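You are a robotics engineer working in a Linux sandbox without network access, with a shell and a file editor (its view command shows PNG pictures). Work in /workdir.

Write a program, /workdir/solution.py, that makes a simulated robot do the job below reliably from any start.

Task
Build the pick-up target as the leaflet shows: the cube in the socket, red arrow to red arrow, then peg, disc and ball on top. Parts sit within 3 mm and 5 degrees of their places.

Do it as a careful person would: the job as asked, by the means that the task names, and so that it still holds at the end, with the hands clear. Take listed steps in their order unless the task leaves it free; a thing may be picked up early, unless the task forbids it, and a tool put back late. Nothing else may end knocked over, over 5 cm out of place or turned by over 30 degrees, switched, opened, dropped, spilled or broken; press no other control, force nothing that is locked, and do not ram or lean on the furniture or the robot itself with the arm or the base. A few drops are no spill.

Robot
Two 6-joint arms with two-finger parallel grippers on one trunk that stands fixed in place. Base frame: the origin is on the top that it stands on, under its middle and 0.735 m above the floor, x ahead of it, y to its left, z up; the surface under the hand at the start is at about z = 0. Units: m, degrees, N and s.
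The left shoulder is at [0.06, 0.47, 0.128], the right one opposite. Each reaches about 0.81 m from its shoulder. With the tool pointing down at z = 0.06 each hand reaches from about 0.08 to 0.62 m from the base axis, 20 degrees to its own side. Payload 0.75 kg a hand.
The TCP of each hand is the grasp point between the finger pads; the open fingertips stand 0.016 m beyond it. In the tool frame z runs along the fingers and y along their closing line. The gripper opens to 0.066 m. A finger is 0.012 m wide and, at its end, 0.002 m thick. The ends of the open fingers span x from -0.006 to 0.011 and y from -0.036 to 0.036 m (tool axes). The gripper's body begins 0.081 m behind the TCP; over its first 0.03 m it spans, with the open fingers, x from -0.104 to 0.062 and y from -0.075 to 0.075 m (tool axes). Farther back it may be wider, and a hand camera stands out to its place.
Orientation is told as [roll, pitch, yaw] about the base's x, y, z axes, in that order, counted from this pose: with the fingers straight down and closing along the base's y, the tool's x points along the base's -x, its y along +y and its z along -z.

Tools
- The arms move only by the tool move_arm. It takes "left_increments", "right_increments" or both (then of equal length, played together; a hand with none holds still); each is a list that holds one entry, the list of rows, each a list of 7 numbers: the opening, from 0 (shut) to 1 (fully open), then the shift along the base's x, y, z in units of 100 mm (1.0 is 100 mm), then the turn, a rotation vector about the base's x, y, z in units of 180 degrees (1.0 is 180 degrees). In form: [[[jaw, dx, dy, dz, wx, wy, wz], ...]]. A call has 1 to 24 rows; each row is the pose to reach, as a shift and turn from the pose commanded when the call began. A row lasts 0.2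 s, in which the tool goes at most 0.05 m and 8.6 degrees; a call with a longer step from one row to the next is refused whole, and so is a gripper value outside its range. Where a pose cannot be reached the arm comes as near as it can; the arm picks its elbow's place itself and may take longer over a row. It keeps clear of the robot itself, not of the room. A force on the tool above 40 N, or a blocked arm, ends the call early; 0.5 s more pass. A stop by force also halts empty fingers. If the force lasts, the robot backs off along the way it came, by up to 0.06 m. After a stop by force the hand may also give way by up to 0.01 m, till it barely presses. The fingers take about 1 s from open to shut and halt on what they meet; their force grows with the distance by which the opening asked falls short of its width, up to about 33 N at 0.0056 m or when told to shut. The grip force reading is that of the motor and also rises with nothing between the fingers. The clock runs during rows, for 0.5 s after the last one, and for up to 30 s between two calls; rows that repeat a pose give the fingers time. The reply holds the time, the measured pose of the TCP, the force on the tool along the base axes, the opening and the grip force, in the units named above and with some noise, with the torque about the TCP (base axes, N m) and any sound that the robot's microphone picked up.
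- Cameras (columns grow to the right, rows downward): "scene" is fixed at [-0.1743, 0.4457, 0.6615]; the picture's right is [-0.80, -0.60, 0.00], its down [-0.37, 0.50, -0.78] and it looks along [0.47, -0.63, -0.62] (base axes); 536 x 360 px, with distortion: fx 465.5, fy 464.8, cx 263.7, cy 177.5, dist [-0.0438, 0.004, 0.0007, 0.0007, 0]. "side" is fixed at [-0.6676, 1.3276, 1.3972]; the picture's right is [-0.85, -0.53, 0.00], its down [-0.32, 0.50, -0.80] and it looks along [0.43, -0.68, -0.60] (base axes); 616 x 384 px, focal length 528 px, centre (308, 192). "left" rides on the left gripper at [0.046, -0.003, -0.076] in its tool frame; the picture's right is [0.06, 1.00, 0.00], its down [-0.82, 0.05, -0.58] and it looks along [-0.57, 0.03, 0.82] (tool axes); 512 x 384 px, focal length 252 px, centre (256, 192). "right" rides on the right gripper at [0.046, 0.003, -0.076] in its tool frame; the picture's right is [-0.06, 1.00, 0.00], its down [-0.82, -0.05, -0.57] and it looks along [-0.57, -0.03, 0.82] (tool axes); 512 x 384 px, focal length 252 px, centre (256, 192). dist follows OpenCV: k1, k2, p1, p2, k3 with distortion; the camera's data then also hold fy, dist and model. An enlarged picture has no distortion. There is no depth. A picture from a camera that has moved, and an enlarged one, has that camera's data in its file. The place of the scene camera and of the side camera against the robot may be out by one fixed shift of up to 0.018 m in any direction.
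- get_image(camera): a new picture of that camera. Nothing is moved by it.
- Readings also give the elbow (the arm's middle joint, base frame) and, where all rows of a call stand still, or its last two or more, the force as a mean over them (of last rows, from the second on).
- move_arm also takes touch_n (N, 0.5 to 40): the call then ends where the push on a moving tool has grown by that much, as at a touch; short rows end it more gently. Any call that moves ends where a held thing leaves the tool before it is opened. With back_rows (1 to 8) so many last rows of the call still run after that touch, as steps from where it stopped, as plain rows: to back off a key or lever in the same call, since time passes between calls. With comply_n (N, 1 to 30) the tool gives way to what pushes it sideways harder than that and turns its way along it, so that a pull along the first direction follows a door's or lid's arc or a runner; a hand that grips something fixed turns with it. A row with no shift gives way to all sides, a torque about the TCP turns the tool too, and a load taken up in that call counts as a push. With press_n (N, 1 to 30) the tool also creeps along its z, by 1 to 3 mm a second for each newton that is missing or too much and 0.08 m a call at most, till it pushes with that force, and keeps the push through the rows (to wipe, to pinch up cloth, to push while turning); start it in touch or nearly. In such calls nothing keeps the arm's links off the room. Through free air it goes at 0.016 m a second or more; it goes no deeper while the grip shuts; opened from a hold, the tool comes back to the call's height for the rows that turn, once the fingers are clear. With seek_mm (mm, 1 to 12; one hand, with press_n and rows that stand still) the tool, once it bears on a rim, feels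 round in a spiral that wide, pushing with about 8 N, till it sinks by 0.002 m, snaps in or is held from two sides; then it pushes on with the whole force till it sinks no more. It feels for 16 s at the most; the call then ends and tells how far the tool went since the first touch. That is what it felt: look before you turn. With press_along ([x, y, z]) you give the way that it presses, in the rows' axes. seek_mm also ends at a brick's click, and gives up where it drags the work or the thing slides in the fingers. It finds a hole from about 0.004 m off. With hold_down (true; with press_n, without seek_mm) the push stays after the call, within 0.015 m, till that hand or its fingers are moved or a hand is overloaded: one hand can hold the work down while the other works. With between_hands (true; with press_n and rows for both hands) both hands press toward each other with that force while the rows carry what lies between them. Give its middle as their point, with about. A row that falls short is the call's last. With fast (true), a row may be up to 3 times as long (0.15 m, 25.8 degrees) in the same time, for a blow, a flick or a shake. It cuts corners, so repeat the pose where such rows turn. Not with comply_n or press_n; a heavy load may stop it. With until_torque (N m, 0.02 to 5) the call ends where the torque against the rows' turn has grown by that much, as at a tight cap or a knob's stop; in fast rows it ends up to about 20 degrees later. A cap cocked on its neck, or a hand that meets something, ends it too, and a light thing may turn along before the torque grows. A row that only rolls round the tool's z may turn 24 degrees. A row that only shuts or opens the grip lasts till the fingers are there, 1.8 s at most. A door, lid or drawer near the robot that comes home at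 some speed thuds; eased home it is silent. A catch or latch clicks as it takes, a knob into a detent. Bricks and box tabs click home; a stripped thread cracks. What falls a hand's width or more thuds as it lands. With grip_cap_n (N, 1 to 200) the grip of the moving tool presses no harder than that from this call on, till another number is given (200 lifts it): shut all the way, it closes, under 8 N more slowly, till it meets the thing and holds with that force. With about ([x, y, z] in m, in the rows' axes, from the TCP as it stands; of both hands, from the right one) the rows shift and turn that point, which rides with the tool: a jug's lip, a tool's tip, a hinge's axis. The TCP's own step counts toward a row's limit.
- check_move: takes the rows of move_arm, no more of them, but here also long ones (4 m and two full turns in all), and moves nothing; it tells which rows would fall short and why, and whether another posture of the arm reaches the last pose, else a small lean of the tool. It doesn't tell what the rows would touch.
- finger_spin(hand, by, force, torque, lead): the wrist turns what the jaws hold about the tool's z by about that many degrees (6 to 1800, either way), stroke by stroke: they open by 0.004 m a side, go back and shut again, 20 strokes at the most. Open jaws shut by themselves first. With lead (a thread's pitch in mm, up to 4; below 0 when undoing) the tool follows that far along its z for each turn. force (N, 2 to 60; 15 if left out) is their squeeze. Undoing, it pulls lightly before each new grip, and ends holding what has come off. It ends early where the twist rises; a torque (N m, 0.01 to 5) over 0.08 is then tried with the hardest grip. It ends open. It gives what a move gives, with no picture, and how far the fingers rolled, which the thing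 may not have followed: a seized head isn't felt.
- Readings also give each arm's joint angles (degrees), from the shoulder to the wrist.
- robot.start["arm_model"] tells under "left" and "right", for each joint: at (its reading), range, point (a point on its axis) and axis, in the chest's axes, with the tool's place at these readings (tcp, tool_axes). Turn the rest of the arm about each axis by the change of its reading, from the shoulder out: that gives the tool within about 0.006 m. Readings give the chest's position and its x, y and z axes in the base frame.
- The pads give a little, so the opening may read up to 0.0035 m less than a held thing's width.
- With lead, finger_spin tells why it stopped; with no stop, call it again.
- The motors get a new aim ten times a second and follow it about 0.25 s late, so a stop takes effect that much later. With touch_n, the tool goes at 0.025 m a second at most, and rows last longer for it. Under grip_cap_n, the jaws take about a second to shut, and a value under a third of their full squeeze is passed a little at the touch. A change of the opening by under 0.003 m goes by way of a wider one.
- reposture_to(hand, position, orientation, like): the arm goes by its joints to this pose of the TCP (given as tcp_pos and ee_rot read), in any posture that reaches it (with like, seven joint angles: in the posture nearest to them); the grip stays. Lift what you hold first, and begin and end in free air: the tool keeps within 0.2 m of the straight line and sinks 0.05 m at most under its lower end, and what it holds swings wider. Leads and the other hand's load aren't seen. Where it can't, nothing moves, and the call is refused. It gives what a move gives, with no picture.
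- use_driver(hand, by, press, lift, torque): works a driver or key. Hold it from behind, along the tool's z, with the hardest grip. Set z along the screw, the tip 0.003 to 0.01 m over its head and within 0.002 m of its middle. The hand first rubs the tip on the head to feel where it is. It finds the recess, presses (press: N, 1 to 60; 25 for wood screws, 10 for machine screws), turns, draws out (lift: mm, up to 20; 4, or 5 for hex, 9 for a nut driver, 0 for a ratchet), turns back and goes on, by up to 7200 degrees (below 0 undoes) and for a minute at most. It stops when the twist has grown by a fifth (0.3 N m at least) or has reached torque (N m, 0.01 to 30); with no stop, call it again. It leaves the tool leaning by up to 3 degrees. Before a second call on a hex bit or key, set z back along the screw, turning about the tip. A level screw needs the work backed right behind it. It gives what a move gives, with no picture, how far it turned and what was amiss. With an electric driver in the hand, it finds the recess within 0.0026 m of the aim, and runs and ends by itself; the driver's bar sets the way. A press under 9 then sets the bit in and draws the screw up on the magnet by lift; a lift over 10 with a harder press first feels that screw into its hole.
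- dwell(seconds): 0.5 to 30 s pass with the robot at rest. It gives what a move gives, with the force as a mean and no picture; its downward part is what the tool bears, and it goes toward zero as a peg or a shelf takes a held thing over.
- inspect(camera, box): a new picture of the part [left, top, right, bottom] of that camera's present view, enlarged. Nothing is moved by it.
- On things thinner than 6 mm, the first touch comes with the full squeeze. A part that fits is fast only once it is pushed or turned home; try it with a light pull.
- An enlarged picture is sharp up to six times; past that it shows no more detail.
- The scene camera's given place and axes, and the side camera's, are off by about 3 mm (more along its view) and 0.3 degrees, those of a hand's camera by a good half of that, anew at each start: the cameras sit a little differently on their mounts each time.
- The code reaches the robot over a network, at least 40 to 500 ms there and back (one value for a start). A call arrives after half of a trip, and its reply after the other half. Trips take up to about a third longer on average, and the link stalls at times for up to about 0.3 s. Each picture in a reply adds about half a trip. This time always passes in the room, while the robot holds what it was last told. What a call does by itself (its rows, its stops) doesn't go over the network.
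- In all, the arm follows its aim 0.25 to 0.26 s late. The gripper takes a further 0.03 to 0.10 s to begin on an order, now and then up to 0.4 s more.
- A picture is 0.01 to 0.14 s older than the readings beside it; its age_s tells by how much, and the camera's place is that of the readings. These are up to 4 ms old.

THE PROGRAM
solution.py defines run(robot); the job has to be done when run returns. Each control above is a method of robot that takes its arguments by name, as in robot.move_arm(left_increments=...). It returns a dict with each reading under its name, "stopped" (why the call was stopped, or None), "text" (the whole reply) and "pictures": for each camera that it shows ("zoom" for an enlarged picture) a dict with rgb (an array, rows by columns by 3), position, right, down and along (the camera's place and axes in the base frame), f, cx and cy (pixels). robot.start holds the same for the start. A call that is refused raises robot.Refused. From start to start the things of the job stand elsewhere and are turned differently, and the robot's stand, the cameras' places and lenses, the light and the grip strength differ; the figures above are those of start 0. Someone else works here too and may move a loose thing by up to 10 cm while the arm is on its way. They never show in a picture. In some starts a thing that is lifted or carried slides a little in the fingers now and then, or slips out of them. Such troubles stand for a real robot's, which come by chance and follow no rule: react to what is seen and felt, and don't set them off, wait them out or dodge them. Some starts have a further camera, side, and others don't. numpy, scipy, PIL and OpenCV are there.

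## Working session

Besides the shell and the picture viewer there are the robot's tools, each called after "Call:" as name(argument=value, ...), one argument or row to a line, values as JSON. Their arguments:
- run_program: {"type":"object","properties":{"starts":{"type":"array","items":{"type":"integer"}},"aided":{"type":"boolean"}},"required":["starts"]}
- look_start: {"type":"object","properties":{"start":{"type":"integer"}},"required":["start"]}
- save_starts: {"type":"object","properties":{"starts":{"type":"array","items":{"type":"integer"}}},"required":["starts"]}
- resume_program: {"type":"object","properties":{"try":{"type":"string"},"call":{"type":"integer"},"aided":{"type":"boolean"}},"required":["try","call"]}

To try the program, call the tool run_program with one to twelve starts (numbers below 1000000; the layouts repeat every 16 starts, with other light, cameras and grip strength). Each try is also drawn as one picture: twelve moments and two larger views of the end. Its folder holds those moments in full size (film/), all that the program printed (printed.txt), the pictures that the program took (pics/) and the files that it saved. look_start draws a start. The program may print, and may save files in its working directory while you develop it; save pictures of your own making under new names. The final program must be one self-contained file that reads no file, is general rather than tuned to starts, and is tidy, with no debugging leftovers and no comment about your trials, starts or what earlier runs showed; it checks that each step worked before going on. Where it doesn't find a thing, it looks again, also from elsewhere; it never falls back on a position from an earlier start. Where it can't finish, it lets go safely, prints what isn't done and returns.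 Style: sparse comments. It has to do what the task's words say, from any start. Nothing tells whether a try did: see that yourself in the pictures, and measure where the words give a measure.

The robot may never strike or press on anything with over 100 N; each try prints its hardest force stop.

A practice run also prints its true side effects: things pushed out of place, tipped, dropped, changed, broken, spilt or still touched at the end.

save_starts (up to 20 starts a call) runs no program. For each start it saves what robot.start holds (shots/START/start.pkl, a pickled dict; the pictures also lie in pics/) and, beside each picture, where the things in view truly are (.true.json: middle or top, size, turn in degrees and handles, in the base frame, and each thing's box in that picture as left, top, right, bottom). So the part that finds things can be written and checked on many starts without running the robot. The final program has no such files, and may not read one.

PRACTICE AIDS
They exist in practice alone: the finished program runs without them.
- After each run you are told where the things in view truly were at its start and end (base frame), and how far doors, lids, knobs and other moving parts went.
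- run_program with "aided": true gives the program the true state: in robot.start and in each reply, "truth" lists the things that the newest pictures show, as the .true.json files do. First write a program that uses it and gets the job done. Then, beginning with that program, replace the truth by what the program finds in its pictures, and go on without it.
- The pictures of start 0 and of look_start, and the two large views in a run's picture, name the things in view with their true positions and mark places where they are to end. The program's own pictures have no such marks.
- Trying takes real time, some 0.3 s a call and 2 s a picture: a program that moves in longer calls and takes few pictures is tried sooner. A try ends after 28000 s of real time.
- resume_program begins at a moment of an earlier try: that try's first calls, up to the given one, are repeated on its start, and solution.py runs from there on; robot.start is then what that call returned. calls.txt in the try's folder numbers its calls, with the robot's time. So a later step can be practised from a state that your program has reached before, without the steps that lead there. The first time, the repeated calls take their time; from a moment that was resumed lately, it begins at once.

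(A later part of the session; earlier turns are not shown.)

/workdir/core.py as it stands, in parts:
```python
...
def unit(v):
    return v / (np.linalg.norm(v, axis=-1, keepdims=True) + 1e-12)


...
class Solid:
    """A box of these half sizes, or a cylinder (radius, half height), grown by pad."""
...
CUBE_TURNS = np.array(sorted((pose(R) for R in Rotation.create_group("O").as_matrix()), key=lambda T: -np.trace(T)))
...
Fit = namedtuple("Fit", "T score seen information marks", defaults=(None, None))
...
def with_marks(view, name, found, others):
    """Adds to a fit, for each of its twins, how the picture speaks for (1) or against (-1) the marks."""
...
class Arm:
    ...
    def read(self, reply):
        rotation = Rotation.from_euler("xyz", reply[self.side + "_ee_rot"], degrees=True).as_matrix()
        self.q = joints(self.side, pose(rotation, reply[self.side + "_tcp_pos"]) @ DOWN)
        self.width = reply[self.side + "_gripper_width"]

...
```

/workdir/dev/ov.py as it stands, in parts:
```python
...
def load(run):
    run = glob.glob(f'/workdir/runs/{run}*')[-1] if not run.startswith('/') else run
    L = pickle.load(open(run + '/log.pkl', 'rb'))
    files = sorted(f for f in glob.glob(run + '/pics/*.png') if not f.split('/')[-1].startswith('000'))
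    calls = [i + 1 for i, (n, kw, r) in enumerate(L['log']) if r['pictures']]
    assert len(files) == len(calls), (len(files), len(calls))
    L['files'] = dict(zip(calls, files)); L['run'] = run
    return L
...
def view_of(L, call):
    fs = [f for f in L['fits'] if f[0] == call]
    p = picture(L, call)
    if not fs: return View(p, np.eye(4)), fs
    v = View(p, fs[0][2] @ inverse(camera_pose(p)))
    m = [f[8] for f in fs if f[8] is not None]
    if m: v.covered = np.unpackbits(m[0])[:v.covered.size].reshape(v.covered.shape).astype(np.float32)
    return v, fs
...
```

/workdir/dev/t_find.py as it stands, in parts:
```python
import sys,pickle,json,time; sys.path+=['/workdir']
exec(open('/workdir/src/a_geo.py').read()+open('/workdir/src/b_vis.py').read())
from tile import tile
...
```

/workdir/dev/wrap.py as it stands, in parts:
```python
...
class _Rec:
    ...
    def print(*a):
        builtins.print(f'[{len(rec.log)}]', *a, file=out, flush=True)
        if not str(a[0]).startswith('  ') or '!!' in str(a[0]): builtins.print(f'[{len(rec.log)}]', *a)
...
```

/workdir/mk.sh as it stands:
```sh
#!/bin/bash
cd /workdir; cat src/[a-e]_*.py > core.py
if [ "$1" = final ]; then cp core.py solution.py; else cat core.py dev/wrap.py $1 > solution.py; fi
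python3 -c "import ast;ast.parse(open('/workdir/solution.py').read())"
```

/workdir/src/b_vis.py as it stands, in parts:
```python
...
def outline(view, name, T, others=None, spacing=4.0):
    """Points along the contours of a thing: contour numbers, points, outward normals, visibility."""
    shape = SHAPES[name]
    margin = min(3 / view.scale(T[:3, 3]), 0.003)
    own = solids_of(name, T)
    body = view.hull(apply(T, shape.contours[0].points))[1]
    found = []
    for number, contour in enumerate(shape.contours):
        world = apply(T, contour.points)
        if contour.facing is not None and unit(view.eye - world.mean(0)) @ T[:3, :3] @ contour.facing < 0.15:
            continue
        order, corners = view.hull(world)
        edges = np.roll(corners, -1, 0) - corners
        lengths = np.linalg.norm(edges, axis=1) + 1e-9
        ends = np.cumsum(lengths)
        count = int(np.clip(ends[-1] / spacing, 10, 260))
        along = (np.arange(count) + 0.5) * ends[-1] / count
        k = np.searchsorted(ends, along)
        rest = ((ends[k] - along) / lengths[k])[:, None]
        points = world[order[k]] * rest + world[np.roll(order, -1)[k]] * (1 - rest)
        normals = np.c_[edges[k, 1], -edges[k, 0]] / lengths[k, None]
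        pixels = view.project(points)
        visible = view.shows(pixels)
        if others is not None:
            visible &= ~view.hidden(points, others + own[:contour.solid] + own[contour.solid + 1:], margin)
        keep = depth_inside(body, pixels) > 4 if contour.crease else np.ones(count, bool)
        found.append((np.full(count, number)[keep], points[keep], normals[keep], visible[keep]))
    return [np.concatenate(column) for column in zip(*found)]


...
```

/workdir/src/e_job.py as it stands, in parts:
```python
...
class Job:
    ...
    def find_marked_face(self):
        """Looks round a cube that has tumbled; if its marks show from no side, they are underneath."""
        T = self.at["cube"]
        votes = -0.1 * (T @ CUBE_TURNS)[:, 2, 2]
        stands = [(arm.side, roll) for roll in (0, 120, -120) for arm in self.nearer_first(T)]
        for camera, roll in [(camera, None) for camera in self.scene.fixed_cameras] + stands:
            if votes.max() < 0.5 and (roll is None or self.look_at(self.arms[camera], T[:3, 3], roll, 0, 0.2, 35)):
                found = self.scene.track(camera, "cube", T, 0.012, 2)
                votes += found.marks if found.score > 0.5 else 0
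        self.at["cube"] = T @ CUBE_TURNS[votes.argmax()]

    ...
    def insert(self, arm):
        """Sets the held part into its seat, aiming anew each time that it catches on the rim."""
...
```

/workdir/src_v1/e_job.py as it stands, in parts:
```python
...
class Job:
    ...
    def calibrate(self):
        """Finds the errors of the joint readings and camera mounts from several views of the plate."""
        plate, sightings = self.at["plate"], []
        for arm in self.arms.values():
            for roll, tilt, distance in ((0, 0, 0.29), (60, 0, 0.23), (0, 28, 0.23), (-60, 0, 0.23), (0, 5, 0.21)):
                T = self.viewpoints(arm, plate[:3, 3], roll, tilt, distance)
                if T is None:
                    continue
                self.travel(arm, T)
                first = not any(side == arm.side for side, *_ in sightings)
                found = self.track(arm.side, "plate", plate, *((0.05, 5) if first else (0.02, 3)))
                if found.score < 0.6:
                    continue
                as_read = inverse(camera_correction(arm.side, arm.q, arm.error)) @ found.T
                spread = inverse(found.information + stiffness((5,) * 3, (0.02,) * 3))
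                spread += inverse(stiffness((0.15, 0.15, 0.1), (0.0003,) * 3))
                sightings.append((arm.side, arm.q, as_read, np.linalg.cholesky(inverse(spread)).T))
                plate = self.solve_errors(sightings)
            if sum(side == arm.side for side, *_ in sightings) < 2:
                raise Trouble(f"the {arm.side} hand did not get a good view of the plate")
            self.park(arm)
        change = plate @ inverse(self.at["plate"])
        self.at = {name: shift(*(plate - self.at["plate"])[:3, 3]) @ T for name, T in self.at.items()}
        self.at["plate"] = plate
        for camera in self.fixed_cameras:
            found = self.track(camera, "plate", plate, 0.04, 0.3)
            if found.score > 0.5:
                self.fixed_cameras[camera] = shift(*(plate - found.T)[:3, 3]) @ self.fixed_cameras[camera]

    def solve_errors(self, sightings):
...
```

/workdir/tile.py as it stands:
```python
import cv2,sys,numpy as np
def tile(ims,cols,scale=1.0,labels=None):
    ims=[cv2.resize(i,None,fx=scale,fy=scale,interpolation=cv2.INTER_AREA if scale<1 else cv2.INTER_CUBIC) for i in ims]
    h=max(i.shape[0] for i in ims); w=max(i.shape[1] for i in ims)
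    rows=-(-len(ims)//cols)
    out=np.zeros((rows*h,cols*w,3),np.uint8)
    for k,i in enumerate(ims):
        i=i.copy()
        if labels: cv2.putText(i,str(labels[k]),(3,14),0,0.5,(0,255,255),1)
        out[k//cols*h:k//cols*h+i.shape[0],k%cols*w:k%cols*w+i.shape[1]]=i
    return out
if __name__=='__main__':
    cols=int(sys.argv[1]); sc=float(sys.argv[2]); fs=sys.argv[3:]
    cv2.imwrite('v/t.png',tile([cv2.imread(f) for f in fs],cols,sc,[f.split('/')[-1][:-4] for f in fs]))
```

```bash
cd /workdir && cat dev/wrap.py dev/drop.py dev/ov.py; awk -F'[][]' '$2>=80 && $2<=116' runs/018_start47/detail.txt | cut -c1-260 | grep -v -E "move|send" | head -50
```

```text
# ---- development wrapper
import pickle as _pk, time as _tm, traceback as _tb
np.set_printoptions(precision=2, suppress=True, linewidth=190)
_N = {'drilled cube': 'cube', 'round peg': 'peg', 'cup disc': 'disc', 'hard ball': 'ball', 'leaflet': 'leaflet'}
class _Rec:
    def __init__(s, robot):
        s.r = robot; s.start = robot.start; s.Refused = robot.Refused; s.log = []; s.truth = {}; s.fits = []; s.t = 0; s.last = {}; s.aim = np.zeros(3); s.point = np.zeros(3)
    def __getattr__(s, name):
        def call(**kw):
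            r = getattr(s.r, name)(**kw)
            for t in r.get('truth') or []:
                if t['name'] in _N: s.truth[_N[t['name']]] = t
            s.t = r.get('time_s', s.t); s.last = r
            c = dict(r); c['pictures'] = {k: {a: b for a, b in p.items() if a != 'rgb'} for k, p in r['pictures'].items()}
            s.log.append((name, kw, c))
            if r.get('stopped') or 'short' in r['text'] or 'sound' in r['text'] or 'heard' in r['text']:
                print('   !!', r.get('stopped'), [l for l in r['text'].split('\n') if 'short' in l or 'sound' in l or 'heard' in l])
            return r
        return call
_run = run
def _debug(rec):
    global fit, print
    import builtins
    out = open('detail.txt', 'w')
    def print(*a):
        builtins.print(f'[{len(rec.log)}]', *a, file=out, flush=True)
        if not str(a[0]).startswith('  ') or '!!' in str(a[0]): builtins.print(f'[{len(rec.log)}]', *a)
    _fit = fit
    def fit(view, name, T, prior, others, *a):
        f = _fit(view, name, T, prior, others, *a)
        rec.fits.append((getattr(view, 'call', None), name, view.T, T, f.T, f.score, prior, [(s.place, s.half, s.pad) for s in others], np.packbits(view.covered > 0) if not rec.fits or rec.fits[-1][0] != view.call else None))
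        return f
    _vi = View.__init__
    def vi(s, *a): _vi(s, *a); s.call = len(rec.log)
    View.__init__ = vi
    def tr(name, T):
        t = rec.truth.get(name)
        if T is None: return ''
        return f"{T[:3,3]*1000} tilt {angle(T[:3,2],UP):.1f} hd {heading(T):.1f}" + (f" | true {np.array(t['centre'])*1000} tilt {t['tilt']} yaw {t['yaw']}" if t else '')
    mk = lambda r: '-' if r.marks is None else (f'{r.marks[0]:.2f}/{r.marks[1:].max():.2f}')
    def wrap(cls, meth, after):
        old = getattr(cls, meth)
        def new(s, *a, **k):
            n = len(rec.log); r = old(s, *a, **k); rec.n = len(rec.log) - n; after(s, r, *a); return r
        setattr(cls, meth, new)
    F = lambda arm: np.array(rec.last[arm.side + '_wrist_force'])
    wrap(Scene, 'track', lambda s, r, cam, name, *a: print(f'  track {cam} {name} {r.score:.2f} seen {r.seen:.2f} marks {mk(r)}', tr(name, r.T)))
    wrap(Scene, 'spot', lambda s, r, cam, name, *a: print(f'  spot {cam} {name} {a[1:]} {r.score:.2f} seen {r.seen:.2f} marks {mk(r)}', tr(name, r.T)))
    wrap(Scene, 'measure_load', lambda s, r, arm, *a: print(f'  load {arm.load} {max(f[5] for f in rec.fits if f[0] == len(rec.log)):.2f} w {arm.width} in', arm.in_hand[:3, 3] * 1000, np.degrees(np.arcsin(arm.in_hand[:2, 2])), tr(arm.load, arm.tool @ arm.in_hand)))
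    wrap(Scene, 'is_seated', lambda s, r, arm, name: print(('  ' if r else '') + f'seated {name} {r}', (s.at[name] - s.seat_of(name))[:3, 3] * 1000))
    wrap(Job, 'calibrate', lambda s, r: print('  calib', tr('plate', s.at['plate']), *[a.error for a in s.arms.values()], *[T[:3, 3] * 1000 for T in s.scene.fixed_cameras.values()], 'holder' in s.at))
    wrap(Job, 'find_marked_face', lambda s, r: print('marked face', tr('cube', s.at['cube'])))
    wrap(Job, 'plan', lambda s, r: print(f'plan {r.name} {r.arm.side} cost {r.cost:.1f} tilt {angle((r.start @ r.grip)[:3, 2], -UP):.0f}', '' if r.goal is None else ('to ' + tr('', r.goal))))
    def poised(s, r, T, point, *a):
        aim = apply(T, point[None])[0]; rec.aim = aim; rec.point = point
        print('  poise n', rec.n, 'pred', (s.place_of(point, s.lowered(s.q, point, aim[2])) - aim)[:2] * 1000, 'gap', round((s.place_of(point) - aim)[2] * 1000, 1), 'q', s.q.round(0))
    wrap(Arm, 'poise', poised)
    wrap(Arm, 'lower', lambda s, r, point, z: print(('  ' if (s.place_of(point) - rec.aim)[2] < -0.003 or s.load == 'ball' else '') + 'lower', s.load, (s.place_of(point) - rec.aim) * 1000, F(s)))
    wrap(Arm, 'press_down', lambda s, r, z: print('  pressed n', rec.n, round((s.tool[2, 3] - z) * 1000, 1), F(s), s.load, 'off', (s.place_of(rec.point) - rec.aim)[:2] @ s.tool[:2, :2] * 1000 if hasattr(rec, 'aim') else ''))
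def run(robot):
    rec = _Rec(robot); _debug(rec); t0 = _tm.process_time()
    try:
        _run(rec)
    except Exception:
        print(_tb.format_exc())
    _pk.dump(dict(log=rec.log, fits=rec.fits, start=robot.start), open('log.pkl', 'wb'))
    print('cpu', round(_tm.process_time() - t0), 'sim', rec.t)


# ---- development: lets go of a part in mid carry
_DROP = ['cube']
_rng = np.random.default_rng()
def _install():
    todo = [_DROP[_rng.integers(len(_DROP))]]
    old = Arm.follow
    def follow(s, path, free=True):
        if todo and s.load == todo[0] and len(path) > 6 and np.linalg.norm((s.tool_at(path[-1]) - s.tool)[:2, 3]) > 0.03:
            name = todo.pop(); k = int(np.clip(_rng.uniform(*_WHERE) * len(path), 1, len(path) - 1))
            old(s, path[:k], False)
            print('DROP', name, k, len(path), (s.tool @ s.in_hand)[:3, 3] * 1000)
            s.load = None; s.opening = min(s.width + 0.012, 0.066)
            old(s, path[k:k + 3], False)
            s.opening = 0.0; s.send([s.command] * 2)
            raise Trouble(f"the {name} slipped out of the fingers")
        return old(s, path, free)
    Arm.follow = follow
_WHERE = (0.45, 0.95)
_install()
"""overlay of the fits of a run: ov.py RUN call [call...]"""
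import sys, pickle, glob, json, numpy as np, cv2
sys.path.insert(0, '/workdir')
from core import *
import core
from tile import tile
def load(run):
    run = glob.glob(f'/workdir/runs/{run}*')[-1] if not run.startswith('/') else run
    L = pickle.load(open(run + '/log.pkl', 'rb'))
    files = sorted(f for f in glob.glob(run + '/pics/*.png') if not f.split('/')[-1].startswith('000'))
    calls = [i + 1 for i, (n, kw, r) in enumerate(L['log']) if r['pictures']]
    assert len(files) == len(calls), (len(files), len(calls))
    L['files'] = dict(zip(calls, files)); L['run'] = run
    return L
def picture(L, call):
    p = dict(list(L['log'][call - 1][2]['pictures'].values())[0])
    p['rgb'] = cv2.imread(L['files'][call])[..., ::-1].copy()
    return p
def view_of(L, call):
    fs = [f for f in L['fits'] if f[0] == call]
    p = picture(L, call)
    if not fs: return View(p, np.eye(4)), fs
    v = View(p, fs[0][2] @ inverse(camera_pose(p)))
    m = [f[8] for f in fs if f[8] is not None]
    if m: v.covered = np.unpackbits(m[0])[:v.covered.size].reshape(v.covered.shape).astype(np.float32)
    return v, fs
def draw(v, name, T, others, im=None, k=1.5):
    if im is None:
        im = cv2.resize(np.clip(v.rgb * (1 - 0.0 * v.covered[..., None]), 0, 255).astype(np.uint8), None, fx=k, fy=k, interpolation=cv2.INTER_CUBIC)
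        cs, _ = cv2.findContours(cv2.resize(v.covered, None, fx=k, fy=k).astype(np.uint8), cv2.RETR_LIST, cv2.CHAIN_APPROX_SIMPLE)
        cv2.drawContours(im, cs, -1, (0, 128, 255), 1)
    if T is None: return im
    numbers, points, normals, visible = outline(v, name, T, others)
    px = v.project(points)
    good = np.zeros(len(px), bool)
    for n in set(numbers):
        kk = numbers == n
        d, c = find_edges(v, px[kk], normals[kk], SHAPES[name].contours[n].hue, 2)
        good[kk] = c & (np.abs(d) < 1)
    for p, vis, g in zip(px, visible, good):
        cv2.circle(im, tuple(np.round((p + .5) * k - .5).astype(int).clip(-9999, 9999).tolist()), 1, (0, 255, 0) if vis and g else (255, 0, 255) if vis else (90, 90, 255), -1)
    return im
if __name__ == '__main__':
    L = load(sys.argv[1]); ims = []; labels = []
    for c in map(int, sys.argv[2:]):
        v, fs = view_of(L, c); im = draw(v, None, None, None, k=1.2); lab = str(c)
        for name in dict.fromkeys(f[1] for f in fs):
            f = max((f for f in fs if f[1] == name), key=lambda f: f[5])
            im = draw(v, name, f[4], [Solid(*s) for s in f[7]], im, 1.2); lab += f' {name} {f[5]:.2f}'
        ims.append(im[..., ::-1]); labels.append(lab)
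    cv2.imwrite('/workdir/v/t.png', tile(ims, min(3, len(ims)), 1, labels))
[82]   spot scene cube (False,) 0.93 seen 1.00 marks - [240.75 245.55  28.12] tilt 89.7 hd 47.5 | true [250. 242.  25.] tilt 90 yaw 103.0
[83]   track scene disc 0.86 seen 0.12 marks 0.00/0.00 [ 63.95 200.06  18.48] tilt 0.2 hd -3.5 | true [ 74. 199.  13.] tilt 0 yaw 53.0
[84]   track side disc 0.95 seen 1.00 marks 0.88/-0.83 [ 63.61 209.92  19.53] tilt 0.5 hd -5.6 | true [ 74. 199.  13.] tilt 0 yaw 53.0
[85]   track scene cube 0.93 seen 1.00 marks 0.00/0.00 [240.76 245.64  27.96] tilt 89.7 hd 51.9 | true [250. 242.  25.] tilt 90 yaw 103.0
[86]   track side cube 0.52 seen 1.00 marks 0.00/0.00 [243.16 249.28  26.28] tilt 89.7 hd 0.2 | true [250. 242.  25.] tilt 90 yaw 103.0
[88]   track left cube 0.98 seen 1.00 marks 0.00/0.00 [245.12 248.87  23.83] tilt 89.7 hd -62.6 | true [250. 242.  25.] tilt 90 yaw 103.0
[92]   track right cube 0.97 seen 1.00 marks 0.00/0.00 [241.03 245.4   26.62] tilt 90.1 hd -135.5 | true [250. 242.  25.] tilt 90 yaw 103.0
[96]   track left cube 0.97 seen 1.00 marks 0.00/0.00 [244.4  249.19  24.38] tilt 89.8 hd -107.6 | true [250. 242.  25.] tilt 90 yaw 103.0
[100]   track right cube 0.72 seen 1.00 marks -0.92/0.00 [238.76 247.45  27.21] tilt 90.5 hd 137.8 | true [250. 242.  25.] tilt 90 yaw 103.0
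[105]   track left cube 0.72 seen 1.00 marks -0.92/0.41 [244.42 247.14  25.42] tilt 89.9 hd -107.2 | true [250. 242.  25.] tilt 90 yaw 103.0
[110]   track right cube 0.98 seen 1.00 marks 0.00/0.00 [237.94 245.65  26.06] tilt 90.6 hd 156.2 | true [250. 242.  25.] tilt 90 yaw 103.0
[110] marked face [240.75 245.55  28.12] tilt 180.0 hd 155.4 | true [250. 242.  25.] tilt 90 yaw 103.0
[110] plan cube left cost 10.7 tilt 50 to [210.   325.68  25.  ] tilt 90.0 hd 120.0
[114]   track left cube 0.95 seen 1.00 marks 0.00/0.00 [246.93 248.77  25.81] tilt 179.2 hd 155.6 | true [250. 242.  25.] tilt 90 yaw 103.0
[116]   track left cube 0.97 seen 1.00 marks 0.00/0.00 [246.91 248.56  25.77] tilt 179.3 hd 155.4 | true [250. 242.  25.] tilt 90 yaw 103.0
```

```bash
cd /workdir && cat > dev/t_marks.py <<'E'
import sys
sys.path.insert(0,'/workdir/dev')
from ov import *
np.set_printoptions(precision=2, suppress=True, linewidth=190)
L = load(sys.argv[1])
T0=None; tot=0
for c in map(int, sys.argv[2:]):
    v, fs = view_of(L, c)
    f = max((f for f in fs if f[1]=='cube'), key=lambda f: f[5])
    others=[Solid(*s) for s in f[7]]
    r = with_marks(v,'cube',Fit(f[4],f[5],1),others)
    Ts = f[4] @ CUBE_TURNS
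    if T0 is None: T0=Ts
    out=[]
    for k,T in enumerate(Ts):
        if r.marks[k]!=0 and T[2,2]<0.5:
            cos = unit(v.eye-(T[:3,3]+0.025*T[:3,2]))@T[:3,2]
            out.append((k,round(float(cos),2),round(float(r.marks[k]),2)))
    tot = tot + r.marks*(f[5]>0.5)
    print(c, round(f[5],2), out)
print(tot.argmax(), tot.max(), np.sort(tot)[-3:])
E
python3 dev/t_marks.py 018_start47 85 86 88 92 96 100 105 110; awk -F'[][]' '$2>=70 && $2<=110' runs/018_start50/detail.txt | grep -E "cube|marked" | cut -c1-160
```

```text
85 0.93 [(1, 0.73, -0.89), (8, 0.73, -0.88), (9, 0.73, -0.88), (19, 0.73, -0.89)]
86 0.52 [(6, 0.16, -0.77), (11, 0.16, -0.77), (14, 0.16, -0.77), (15, 0.59, -0.89), (16, 0.59, -0.89), (18, 0.16, -0.77), (22, 0.59, -0.89), (23, 0.59, -0.89)]
88 0.98 [(15, 0.45, -0.92), (16, 0.45, -0.92), (22, 0.45, -0.92), (23, 0.45, -0.92)]
92 0.97 [(1, 0.79, -0.94), (8, 0.79, -0.94), (9, 0.79, -0.94), (19, 0.79, -0.94)]
96 0.97 [(1, 0.51, -0.93), (8, 0.51, -0.92), (9, 0.51, -0.92), (19, 0.51, -0.92)]
100 0.72 [(0, 0.57, -0.92), (1, 0.18, -0.91), (3, 0.57, -0.92), (4, 0.57, -0.92), (8, 0.18, -0.9), (9, 0.18, -0.9), (17, 0.57, -0.92), (19, 0.18, -0.9)]
105 0.72 [(0, 0.34, -0.92), (3, 0.34, -0.91), (4, 0.34, -0.91), (6, 0.21, -0.39), (11, 0.21, -0.38), (14, 0.21, 0.41), (17, 0.34, -0.91), (18, 0.21, -0.4)]
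110 0.98 [(1, 0.36, -0.92), (8, 0.36, -0.92), (9, 0.36, -0.91), (15, 0.41, -0.92), (16, 0.41, -0.92), (19, 0.36, -0.91), (22, 0.41, -0.92), (23, 0.41, -0.92)]
2 0.0 [0. 0. 0.]
[76]   spot scene cube (False,) 0.96 seen 1.00 marks - [287.07 221.58  24.56] tilt 90.1 hd 121.3 | true [289. 217.  25.] tilt 90 yaw 176.0
[78]   track scene cube 0.97 seen 1.00 marks 0.00/0.00 [286.91 221.38  24.75] tilt 90.1 hd 172.0 | true [289. 217.  25.] tilt 90 yaw 176.0
[79]   track side cube 0.57 seen 1.00 marks 0.00/0.00 [290.05 217.83  22.88] tilt 89.8 hd -37.2 | true [289. 217.  25.] tilt 90 yaw 176.0
[81]   track left cube 0.97 seen 1.00 marks 0.00/0.67 [288.96 220.17  28.04] tilt 89.7 hd -37.1 | true [289. 217.  25.] tilt 90 yaw 176.0
[85]   track right cube 0.95 seen 1.00 marks 0.00/0.00 [281.29 218.6   25.48] tilt 90.1 hd 142.1 | true [289. 217.  25.] tilt 90 yaw 176.0
[89]   track left cube 0.94 seen 1.00 marks 0.00/0.00 [286.77 219.25  26.94] tilt 89.6 hd -23.3 | true [289. 217.  25.] tilt 90 yaw 176.0
[93]   track right cube 0.74 seen 1.00 marks -0.92/0.00 [280.98 218.28  24.96] tilt 90.0 hd 90.6 | true [289. 217.  25.] tilt 90 yaw 176.0
[98]   track left cube 0.72 seen 1.00 marks -0.92/0.14 [288.61 219.08  27.24] tilt 89.7 hd -51.8 | true [289. 217.  25.] tilt 90 yaw 176.0
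[103]   track right cube 0.96 seen 1.00 marks 0.00/0.00 [280.46 218.35  25.78] tilt 90.0 hd -24.8 | true [289. 217.  25.] tilt 90 yaw 176.0
[103] marked face [287.07 221.58  24.56] tilt 180.0 hd 176.5 | true [289. 217.  25.] tilt 90 yaw 176.0
[103] plan cube left cost 10.9 tilt 50 to [190.   112.42  25.  ] tilt 90.0 hd -90.0
[108]   track left cube 0.93 seen 1.00 marks 0.00/0.00 [286.77 218.9   24.17] tilt 179.1 hd 176.7 | true [289. 217.  25.] tilt 90 yaw 176.0
[110]   track left cube 0.98 seen 1.00 marks 0.00/0.00 [286.86 218.47  24.84] tilt 179.2 hd 176.7 | true [289. 217.  25.] tilt 90 yaw 176.0
```

```bash
cd /workdir && python3 - <<'E'
import re
p='src/b_vis.py'; s=open(p).read()
s=s.replace("@ contour.facing < 0.15:","@ contour.facing < 0.2:")
open(p,'w').write(s)
p='src/e_job.py'; s=open(p).read()
s=s.replace("""                votes += found.marks if found.score > 0.5 else 0
""","""                if found.score > 0.5:
                    votes = np.maximum(votes, found.marks)
""")
open(p,'w').write(s)
E
sed -i "s/^_DROP = .*/_DROP = ['peg', 'disc']/; s/^_WHERE = .*/_WHERE = (0.1, 0.95)/" dev/drop.py; ./mk.sh dev/drop.py
```

```text
(no output)
```

Call:
run_program(
  starts=[54,55,56,57,58,59,60,61,62,63],
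  aided=true,
)

```text
start 54: the program ran to its end; ended at 428 s after 292 calls; force stops 0; side effects: none; picture: runs/019_start54/film.png
truly, at the start (base frame, m): drilled cube middle [0.274, 0.252, 0.025], turned 66.0 degrees; round peg middle [0.205, -0.262, 0.048], turned 90.0 degrees; cup disc middle [0.272, -0.206, 0.013], turned -20.0 degrees; hard ball middle [0.173, -0.188, 0.025], turned 11.0 degrees; camera middle [0.485, 0.4, 0.044], turned -65.0 degrees; leaflet middle [0.441, -0.18, 0.133], turned -92.0 degrees; tennis ball middle [0.515, -0.5, 0.033], turned -90.0 degrees; clipboard middle [0.315, -0.62, 0.009], turned -93.0 degrees
truly, at the end (base frame, m): drilled cube middle [0.195, -0.099, 0.033], turned -90.0 degrees; round peg middle [0.195, -0.1, 0.07], turned -133.0 degrees; cup disc middle [0.194, -0.099, 0.109], turned -129.0 degrees; hard ball middle [0.194, -0.099, 0.143], turned -46.0 degrees; camera middle [0.485, 0.4, 0.044], turned -65.0 degrees; tennis ball middle [0.515, -0.5, 0.033], turned -90.0 degrees; clipboard middle [0.315, -0.62, 0.009], turned -93.0 degrees; leaflet middle [0.441, -0.18, 0.133], turned -92.0 degrees
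[58] plan cube left cost 0.6 tilt 8 
[80] lower cube [ 0.64 -2.29  1.24] [-3.1  7.2  8.7]
[98] plan peg right cost 0.0 tilt 8 
[108] DROP peg 2 11 [ 204.65 -232.18  115.09]
[110] The peg slipped out of the fingers; looking again
[118] plan disc right cost 3.6 tilt 10 to [ 110.   -279.66   13.  ] tilt 0.0 hd 0.0
[141] plan peg right cost 12.1 tilt 42 to [150.    60.34  40.  ] tilt 0.0 hd 0.0
[143] The right arm cannot go straight to its aim; looking again
[149] No way is found to take the peg; looking again
[155] plan peg right cost 12.5 tilt 42 to [150.    60.34  40.  ] tilt 0.0 hd 0.0
[157] The right arm cannot go straight to its aim; looking again
[163] No way is found to take the peg; looking again
[169] plan peg right cost 14.6 tilt 40 to [150.    60.34  40.  ] tilt 0.0 hd 0.0
[172] The right arm cannot go straight to its aim; looking again
[178] plan peg right cost 13.5 tilt 40 to [150.    60.34  40.  ] tilt 0.0 hd 0.0
[203] plan peg right cost 0.0 tilt 8 
[233] plan disc right cost 0.8 tilt 0 
[265] plan ball right cost 0.4 tilt 8 
[292] Cube, peg, disc and ball sit in their places.
[292] cpu 50 sim 427.8

start 55: the program ran to its end; ended at 413 s after 274 calls; force stops 0; side effects: none; picture: runs/019_start55/film.png
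truly, at the start (base frame, m): drilled cube middle [0.078, 0.188, 0.025], turned 66.0 degrees; round peg middle [0.205, -0.112, 0.048], turned 90.0 degrees; cup disc middle [0.201, 0.285, 0.013], turned -112.0 degrees; hard ball middle [0.119, -0.091, 0.025], turned 137.0 degrees; leaflet middle [0.417, 0.148, 0.133], turned -85.0 degrees; camera middle [0.485, 0.55, 0.044], turned -65.0 degrees; tennis ball middle [0.515, -0.35, 0.033], turned -90.0 degrees
truly, at the end (base frame, m): drilled cube middle [0.195, 0.05, 0.033], turned -90.0 degrees; round peg middle [0.195, 0.05, 0.07], turned 94.0 degrees; cup disc middle [0.195, 0.05, 0.109], turned 124.0 degrees; hard ball middle [0.195, 0.05, 0.143], turned 138.0 degrees; clipboard middle [0.315, -0.47, 0.009], turned -93.0 degrees; camera middle [0.485, 0.55, 0.044], turned -65.0 degrees; tennis ball middle [0.515, -0.35, 0.033], turned -90.0 degrees; leaflet middle [0.417, 0.148, 0.133], turned -85.0 degrees
[54] plan cube left cost 0.5 tilt 8 
[62]    !! stopped in row 8 (left hand): the held thing left the tool; the commanded pose is now the measured one []
[62] The cube slipped out of the fingers; looking again
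[70] plan cube left cost 0.5 tilt 8 
[101] plan peg right cost 0.0 tilt 8 
[134] plan disc left cost 0.0 tilt 8 
[144] DROP disc 7 16 [205.7  175.34 116.89]
[145]    !! None ['heard: thud']
[146] The disc slipped out of the fingers; looking again
[153] plan disc left cost 18.5 tilt 50 to [210.   351.71  19.5 ] tilt 90.0 hd 60.0
[177] plan disc left cost 5.7 tilt 50 to [190.   231.71  13.  ] tilt 0.0 hd 0.0
[200] plan disc left cost 0.0 tilt 8 
[223] lower disc [ 1.69 -3.21  1.47] [-3.5  7.8  4.9]
[241] plan ball left cost 0.3 tilt 8 
[274] Cube, peg, disc and ball sit in their places.
[274] cpu 26 sim 412.5

start 56: the program ran to its end; ended at 310 s after 210 calls; force stops 0; side effects: none; picture: runs/019_start56/film.png
truly, at the start (base frame, m): drilled cube middle [0.162, 0.189, 0.025], turned 94.0 degrees; round peg middle [0.255, -0.212, 0.048], turned 90.0 degrees; cup disc middle [0.247, 0.195, 0.013], turned -7.0 degrees; hard ball middle [0.318, -0.159, 0.025], turned 150.0 degrees; leaflet middle [0.48, -0.077, 0.133], turned -93.0 degrees; tennis ball middle [0.565, -0.45, 0.033], turned -90.0 degrees; camera middle [0.535, 0.45, 0.044], turned -65.0 degrees
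truly, at the end (base frame, m): drilled cube middle [0.245, -0.05, 0.033], turned -90.0 degrees; round peg middle [0.245, -0.051, 0.07], turned 79.0 degrees; cup disc middle [0.245, -0.051, 0.109], turned -26.0 degrees; hard ball middle [0.245, -0.051, 0.143], turned 179.0 degrees; clipboard middle [0.365, -0.57, 0.009], turned -93.0 degrees; camera middle [0.535, 0.45, 0.044], turned -65.0 degrees; tennis ball middle [0.565, -0.45, 0.033], turned -90.0 degrees; leaflet middle [0.48, -0.077, 0.133], turned -93.0 degrees
[55] plan cube left cost 0.6 tilt 8 
[74] lower cube [ 0.16 -0.69 -0.11] [-1.   3.2  7.6]
[92] plan peg right cost 0.0 tilt 8 
[103] DROP peg 7 11 [216.58 -99.32 126.42]
[105] The peg slipped out of the fingers; looking again
[117] plan peg right cost 2.3 tilt 3 
[149] plan disc left cost 0.2 tilt 8 
[183] plan ball right cost 0.2 tilt 0 
[210] Cube, peg, disc and ball sit in their places.
[210] cpu 20 sim 309.7

start 57: the program ran to its end; ended at 318 s after 255 calls; force stops 0; side effects: none; picture: runs/019_start57/film.png
truly, at the start (base frame, m): drilled cube middle [0.181, 0.118, 0.025], turned -147.0 degrees; round peg middle [0.305, -0.162, 0.048], turned 90.0 degrees; cup disc middle [0.326, 0.129, 0.013], turned 110.0 degrees; hard ball middle [0.314, -0.103, 0.025], turned -17.0 degrees; leaflet middle [0.55, 0.007, 0.133], turned -89.0 degrees; camera middle [0.585, 0.5, 0.044], turned -65.0 degrees
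truly, at the end (base frame, m): drilled cube middle [0.295, 0.0, 0.033], turned -90.0 degrees; round peg middle [0.295, 0.001, 0.07], turned 102.0 degrees; cup disc middle [0.295, 0.0, 0.109], turned -129.0 degrees; hard ball middle [0.295, 0.0, 0.143], turned -16.0 degrees; clipboard middle [0.415, -0.52, 0.009], turned -93.0 degrees; camera middle [0.585, 0.5, 0.044], turned -65.0 degrees; tennis ball middle [0.615, -0.4, 0.033], turned -90.0 degrees
[52] plan cube left cost 0.2 tilt 8 
[85] plan peg right cost 0.0 tilt 8 
[108] lower peg [2.63 2.22 1.11] [-4.7 -8.8  7.8]
[135] plan disc left cost 0.1 tilt 8 
[145] DROP disc 7 12 [282.67  52.96 138.38]
[146]    !! None ['heard: thud']
[147] The disc slipped out of the fingers; looking again
[154] plan disc left cost 11.4 tilt 40 to [170.   261.79  19.5 ] tilt 90.0 hd -150.0
[177] plan disc left cost 5.7 tilt 50 to [290.   181.79  13.  ] tilt 0.0 hd 0.0
[198] plan disc left cost 0.0 tilt 8 
[228] plan ball right cost 0.3 tilt 0 
[255] Cube, peg, disc and ball sit in their places.
[255] cpu 24 sim 317.8

start 58: the program ran to its end; ended at 300 s after 241 calls; force stops 0; side effects: none; picture: runs/019_start58/film.png
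truly, at the start (base frame, m): drilled cube middle [0.278, 0.145, 0.025], turned 174.0 degrees; round peg middle [0.205, -0.212, 0.048], turned 90.0 degrees; cup disc middle [0.182, 0.132, 0.013], turned -136.0 degrees; hard ball middle [0.292, -0.248, 0.025], turned -149.0 degrees; leaflet middle [0.461, -0.025, 0.133], turned -89.0 degrees; tennis ball middle [0.515, -0.45, 0.033], turned -90.0 degrees
truly, at the end (base frame, m): drilled cube middle [0.196, -0.05, 0.033], turned -90.0 degrees; round peg middle [0.195, -0.05, 0.07], turned 105.0 degrees; cup disc middle [0.196, -0.049, 0.109], turned 95.0 degrees; hard ball middle [0.196, -0.049, 0.143], turned -119.0 degrees; camera middle [0.485, 0.45, 0.044], turned -65.0 degrees; tennis ball middle [0.515, -0.45, 0.033], turned -90.0 degrees; clipboard middle [0.315, -0.57, 0.009], turned -93.0 degrees
[54] plan cube left cost 0.2 tilt 8 
[83] plan peg right cost 0.0 tilt 8 
[116] plan disc left cost 0.0 tilt 8 
[126] DROP disc 10 14 [177.98   6.06 148.79]
[127]    !! None ['heard: thud']
[128] The disc slipped out of the fingers; looking again
[135] plan disc left cost 13.3 tilt 40 to [150.   256.31  19.5 ] tilt 90.0 hd 30.0
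[159] plan disc left cost 5.8 tilt 50 to [210.   216.31  13.  ] tilt 0.0 hd 0.0
[182] plan disc left cost 0.0 tilt 8 
[213] plan ball right cost 0.2 tilt 0 
[241] Cube, peg, disc and ball sit in their places.
[241] cpu 24 sim 299.4

start 59: the program ran to its end; ended at 271 s after 210 calls; force stops 0; side effects: none; picture: runs/019_start59/film.png
truly, at the start (base frame, m): drilled cube middle [0.337, -0.117, 0.025], turned -163.0 degrees; round peg middle [0.255, -0.262, 0.048], turned 90.0 degrees; cup disc middle [0.244, -0.005, 0.013], turned 55.0 degrees; hard ball middle [0.235, -0.418, 0.025], turned 88.0 degrees; camera middle [0.535, 0.4, 0.044], turned -65.0 degrees; clipboard middle [0.365, -0.62, 0.009], turned -93.0 degrees; leaflet middle [0.486, -0.111, 0.133], turned -92.0 degrees; tennis ball middle [0.565, -0.5, 0.033], turned -90.0 degrees
truly, at the end (base frame, m): drilled cube middle [0.245, -0.1, 0.033], turned -90.0 degrees; round peg middle [0.245, -0.1, 0.07], turned 113.0 degrees; cup disc middle [0.245, -0.1, 0.109], turned 16.0 degrees; hard ball middle [0.245, -0.1, 0.143], turned 148.0 degrees; camera middle [0.535, 0.4, 0.044], turned -65.0 degrees; tennis ball middle [0.565, -0.5, 0.033], turned -90.0 degrees; clipboard middle [0.365, -0.62, 0.009], turned -93.0 degrees; leaflet middle [0.486, -0.111, 0.133], turned -92.0 degrees
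[55] plan cube right cost 0.1 tilt 8 
[85] plan peg right cost 0.0 tilt 8 
[116] plan disc right cost 0.0 tilt 8 
[128] DROP disc 7 13 [227.68 -49.11 152.88]
[129]    !! None ['heard: thud']
[130] The disc slipped out of the fingers; looking again
[149] plan disc right cost 0.1 tilt 6 
[182] plan ball right cost 0.2 tilt 0 
[210] Cube, peg, disc and ball sit in their places.
[210] cpu 24 sim 270.9

start 60: the program ran to its end; ended at 318 s after 268 calls; force stops 0; side effects: none; picture: runs/019_start60/film.png
truly, at the start (base frame, m): drilled cube middle [0.29, 0.007, 0.025], turned -170.0 degrees; round peg middle [0.305, -0.262, 0.048], turned 90.0 degrees; cup disc middle [0.256, 0.253, 0.013], turned -92.0 degrees; hard ball middle [0.236, -0.083, 0.033], turned 41.0 degrees; leaflet middle [0.464, -0.092, 0.133], turned -96.0 degrees; camera middle [0.585, 0.4, 0.044], turned -65.0 degrees
truly, at the end (base frame, m): drilled cube middle [0.295, -0.1, 0.033], turned -90.0 degrees; round peg middle [0.295, -0.1, 0.07], turned 83.0 degrees; cup disc middle [0.294, -0.1, 0.109], turned 16.0 degrees; hard ball middle [0.294, -0.1, 0.143], turned -61.0 degrees; clipboard middle [0.415, -0.62, 0.009], turned -93.0 degrees; camera middle [0.585, 0.4, 0.044], turned -65.0 degrees; tennis ball middle [0.615, -0.5, 0.033], turned -90.0 degrees; leaflet middle [0.464, -0.092, 0.133], turned -96.0 degrees
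[54] plan cube right cost 0.4 tilt 8 
[87] plan peg right cost 0.0 tilt 8 
[100] DROP peg 4 12 [ 289.82 -203.45  118.02]
[102] The peg slipped out of the fingers; looking again
[112] No way is found to take the peg; looking again
[120] No way is found to take the peg; looking again
[135] plan peg right cost 5.1 tilt 40 to [ 210.   -240.15   40.  ] tilt 0.0 hd 0.0
[158] plan peg right cost 0.0 tilt 8 
[190] plan disc left cost 1.5 tilt 22 
[229] plan ball right cost 0.9 tilt 30 
[259] seated ball False [-0.16  0.39 -3.41]
[259] The ball is not seen to sit in its place; looking again
[268] Cube, peg, disc and ball sit in their places.
[268] cpu 38 sim 318.2

start 61: the program ran to its end; ended at 222 s after 201 calls; force stops 0; side effects: none; picture: runs/019_start61/film.png
truly, at the start (base frame, m): drilled cube middle [0.251, 0.241, 0.025], turned -94.0 degrees; round peg middle [0.255, -0.062, 0.048], turned 90.0 degrees; cup disc middle [0.221, 0.308, 0.013], turned -93.0 degrees; hard ball middle [0.235, 0.16, 0.033], turned -4.0 degrees; clipboard middle [0.365, -0.42, 0.009], turned -93.0 degrees; tennis ball middle [0.565, -0.3, 0.033], turned -90.0 degrees; leaflet middle [0.433, 0.127, 0.133], turned -94.0 degrees
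truly, at the end (base frame, m): drilled cube middle [0.245, 0.1, 0.033], turned -90.0 degrees; round peg middle [0.246, 0.1, 0.07], turned 95.0 degrees; cup disc middle [0.246, 0.099, 0.109], turned -107.0 degrees; hard ball middle [0.246, 0.099, 0.143], turned 26.0 degrees; clipboard middle [0.365, -0.42, 0.009], turned -93.0 degrees; camera middle [0.535, 0.6, 0.044], turned -65.0 degrees; tennis ball middle [0.565, -0.3, 0.033], turned -90.0 degrees; leaflet middle [0.433, 0.127, 0.133], turned -94.0 degrees
[54] plan cube left cost 0.1 tilt 8 
[83] plan peg left cost 0.2 tilt 8 
[105] lower peg [ 1.79 -4.06  1.01] [-2.   6.3  9.2]
[123] plan disc left cost 0.0 tilt 8 
[133] DROP disc 5 15 [230.22 231.5  103.7 ]
[135] The disc slipped out of the fingers; looking again
[142] plan disc left cost 0.0 tilt 8 
[172] plan ball left cost 1.4 tilt 22 
[201] Cube, peg, disc and ball sit in their places.
[201] cpu 22 sim 221.7

start 62: the program ran to its end; ended at 435 s after 369 calls; force stops 0; side effects: none; picture: runs/019_start62/film.png
truly, at the start (base frame, m): drilled cube middle [0.345, -0.045, 0.025], turned -25.0 degrees; round peg middle [0.255, -0.112, 0.048], turned 90.0 degrees; cup disc middle [0.306, 0.2, 0.013], turned 46.0 degrees; hard ball middle [0.387, -0.192, 0.025], turned -60.0 degrees; leaflet middle [0.502, 0.065, 0.133], turned -90.0 degrees; tennis ball middle [0.565, -0.35, 0.033], turned -90.0 degrees; clipboard middle [0.365, -0.47, 0.009], turned -93.0 degrees
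truly, at the end (base frame, m): drilled cube middle [0.245, 0.05, 0.033], turned -90.0 degrees; round peg middle [0.09, 0.103, 0.008], turned 75.0 degrees; cup disc middle [0.306, 0.2, 0.013], turned 46.0 degrees; hard ball middle [0.387, -0.192, 0.025], turned -60.0 degrees; clipboard middle [0.365, -0.47, 0.009], turned -93.0 degrees; camera middle [0.535, 0.55, 0.044], turned -65.0 degrees; tennis ball middle [0.565, -0.35, 0.033], turned -90.0 degrees; leaflet middle [0.502, 0.065, 0.133], turned -90.0 degrees
[53] plan cube right cost 0.2 tilt 8 
[63]    !! stopped in row 4 (right hand): the held thing left the tool; the commanded pose is now the measured one []
[63] The cube slipped out of the fingers; looking again
[71] plan cube right cost 0.2 tilt 8 
[102] plan peg right cost 0.1 tilt 8 
[113] DROP peg 10 11 [245.83  48.45 124.33]
[115] The peg slipped out of the fingers; looking again
[117]    !! None ['heard: thud']
[125] No way is found to take the peg; looking again
[132] No way is found to take the peg; looking again
[153] No way is found to take the peg; looking again
[161] No way is found to take the peg; looking again
[168] No way is found to take the peg; looking again
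[189] No way is found to take the peg; looking again
[197] No way is found to take the peg; looking again
[203] No way is found to take the peg; looking again
[224] No way is found to take the peg; looking again
[232] No way is found to take the peg; looking again
[239] No way is found to take the peg; looking again
[260] No way is found to take the peg; looking again
[268] No way is found to take the peg; looking again
[275] No way is found to take the peg; looking again
[296] No way is found to take the peg; looking again
[304] No way is found to take the peg; looking again
[311] No way is found to take the peg; looking again
[332] No way is found to take the peg; looking again
[340] No way is found to take the peg; looking again
[347] No way is found to take the peg; looking again
[368] No way is found to take the peg; looking again
[369] Not done: the peg is not in its place, the disc is not in its place, the ball is not in its place
[369] cpu 128 sim 434.5

start 63: the program ran to its end; ended at 292 s after 207 calls; force stops 0; side effects: none; picture: runs/019_start63/film.png
truly, at the start (base frame, m): drilled cube middle [0.264, 0.214, 0.025], turned -39.0 degrees; round peg middle [0.305, -0.062, 0.048], turned 90.0 degrees; cup disc middle [0.074, 0.199, 0.013], turned 53.0 degrees; hard ball middle [0.344, -0.189, 0.025], turned 55.0 degrees; leaflet middle [0.471, 0.123, 0.133], turned -86.0 degrees; tennis ball middle [0.615, -0.3, 0.033], turned -90.0 degrees; clipboard middle [0.415, -0.42, 0.009], turned -93.0 degrees
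truly, at the end (base frame, m): drilled cube middle [0.295, 0.1, 0.033], turned -90.0 degrees; round peg middle [0.296, 0.1, 0.07], turned 100.0 degrees; cup disc middle [0.295, 0.1, 0.109], turned 54.0 degrees; hard ball middle [0.295, 0.1, 0.143], turned 72.0 degrees; clipboard middle [0.415, -0.42, 0.009], turned -93.0 degrees; camera middle [0.585, 0.6, 0.044], turned -65.0 degrees; tennis ball middle [0.615, -0.3, 0.033], turned -90.0 degrees; leaflet middle [0.471, 0.123, 0.133], turned -86.0 degrees
[53] plan cube left cost 0.1 tilt 8 
[83] plan peg left cost 0.3 tilt 15 
[114] plan disc left cost 0.0 tilt 8 
[120] The disc is not where it was; looking again
[126] plan disc left cost 0.3 tilt 15 
[137] DROP disc 14 20 [236.31 122.51 143.5 ]
[138]    !! None ['heard: thud']
[139] The disc slipped out of the fingers; looking again
[146] plan disc left cost 0.3 tilt 15 
[177] plan ball right cost 1.0 tilt 0 
[207] Cube, peg, disc and ball sit in their places.
[207] cpu 24 sim 291.7
```

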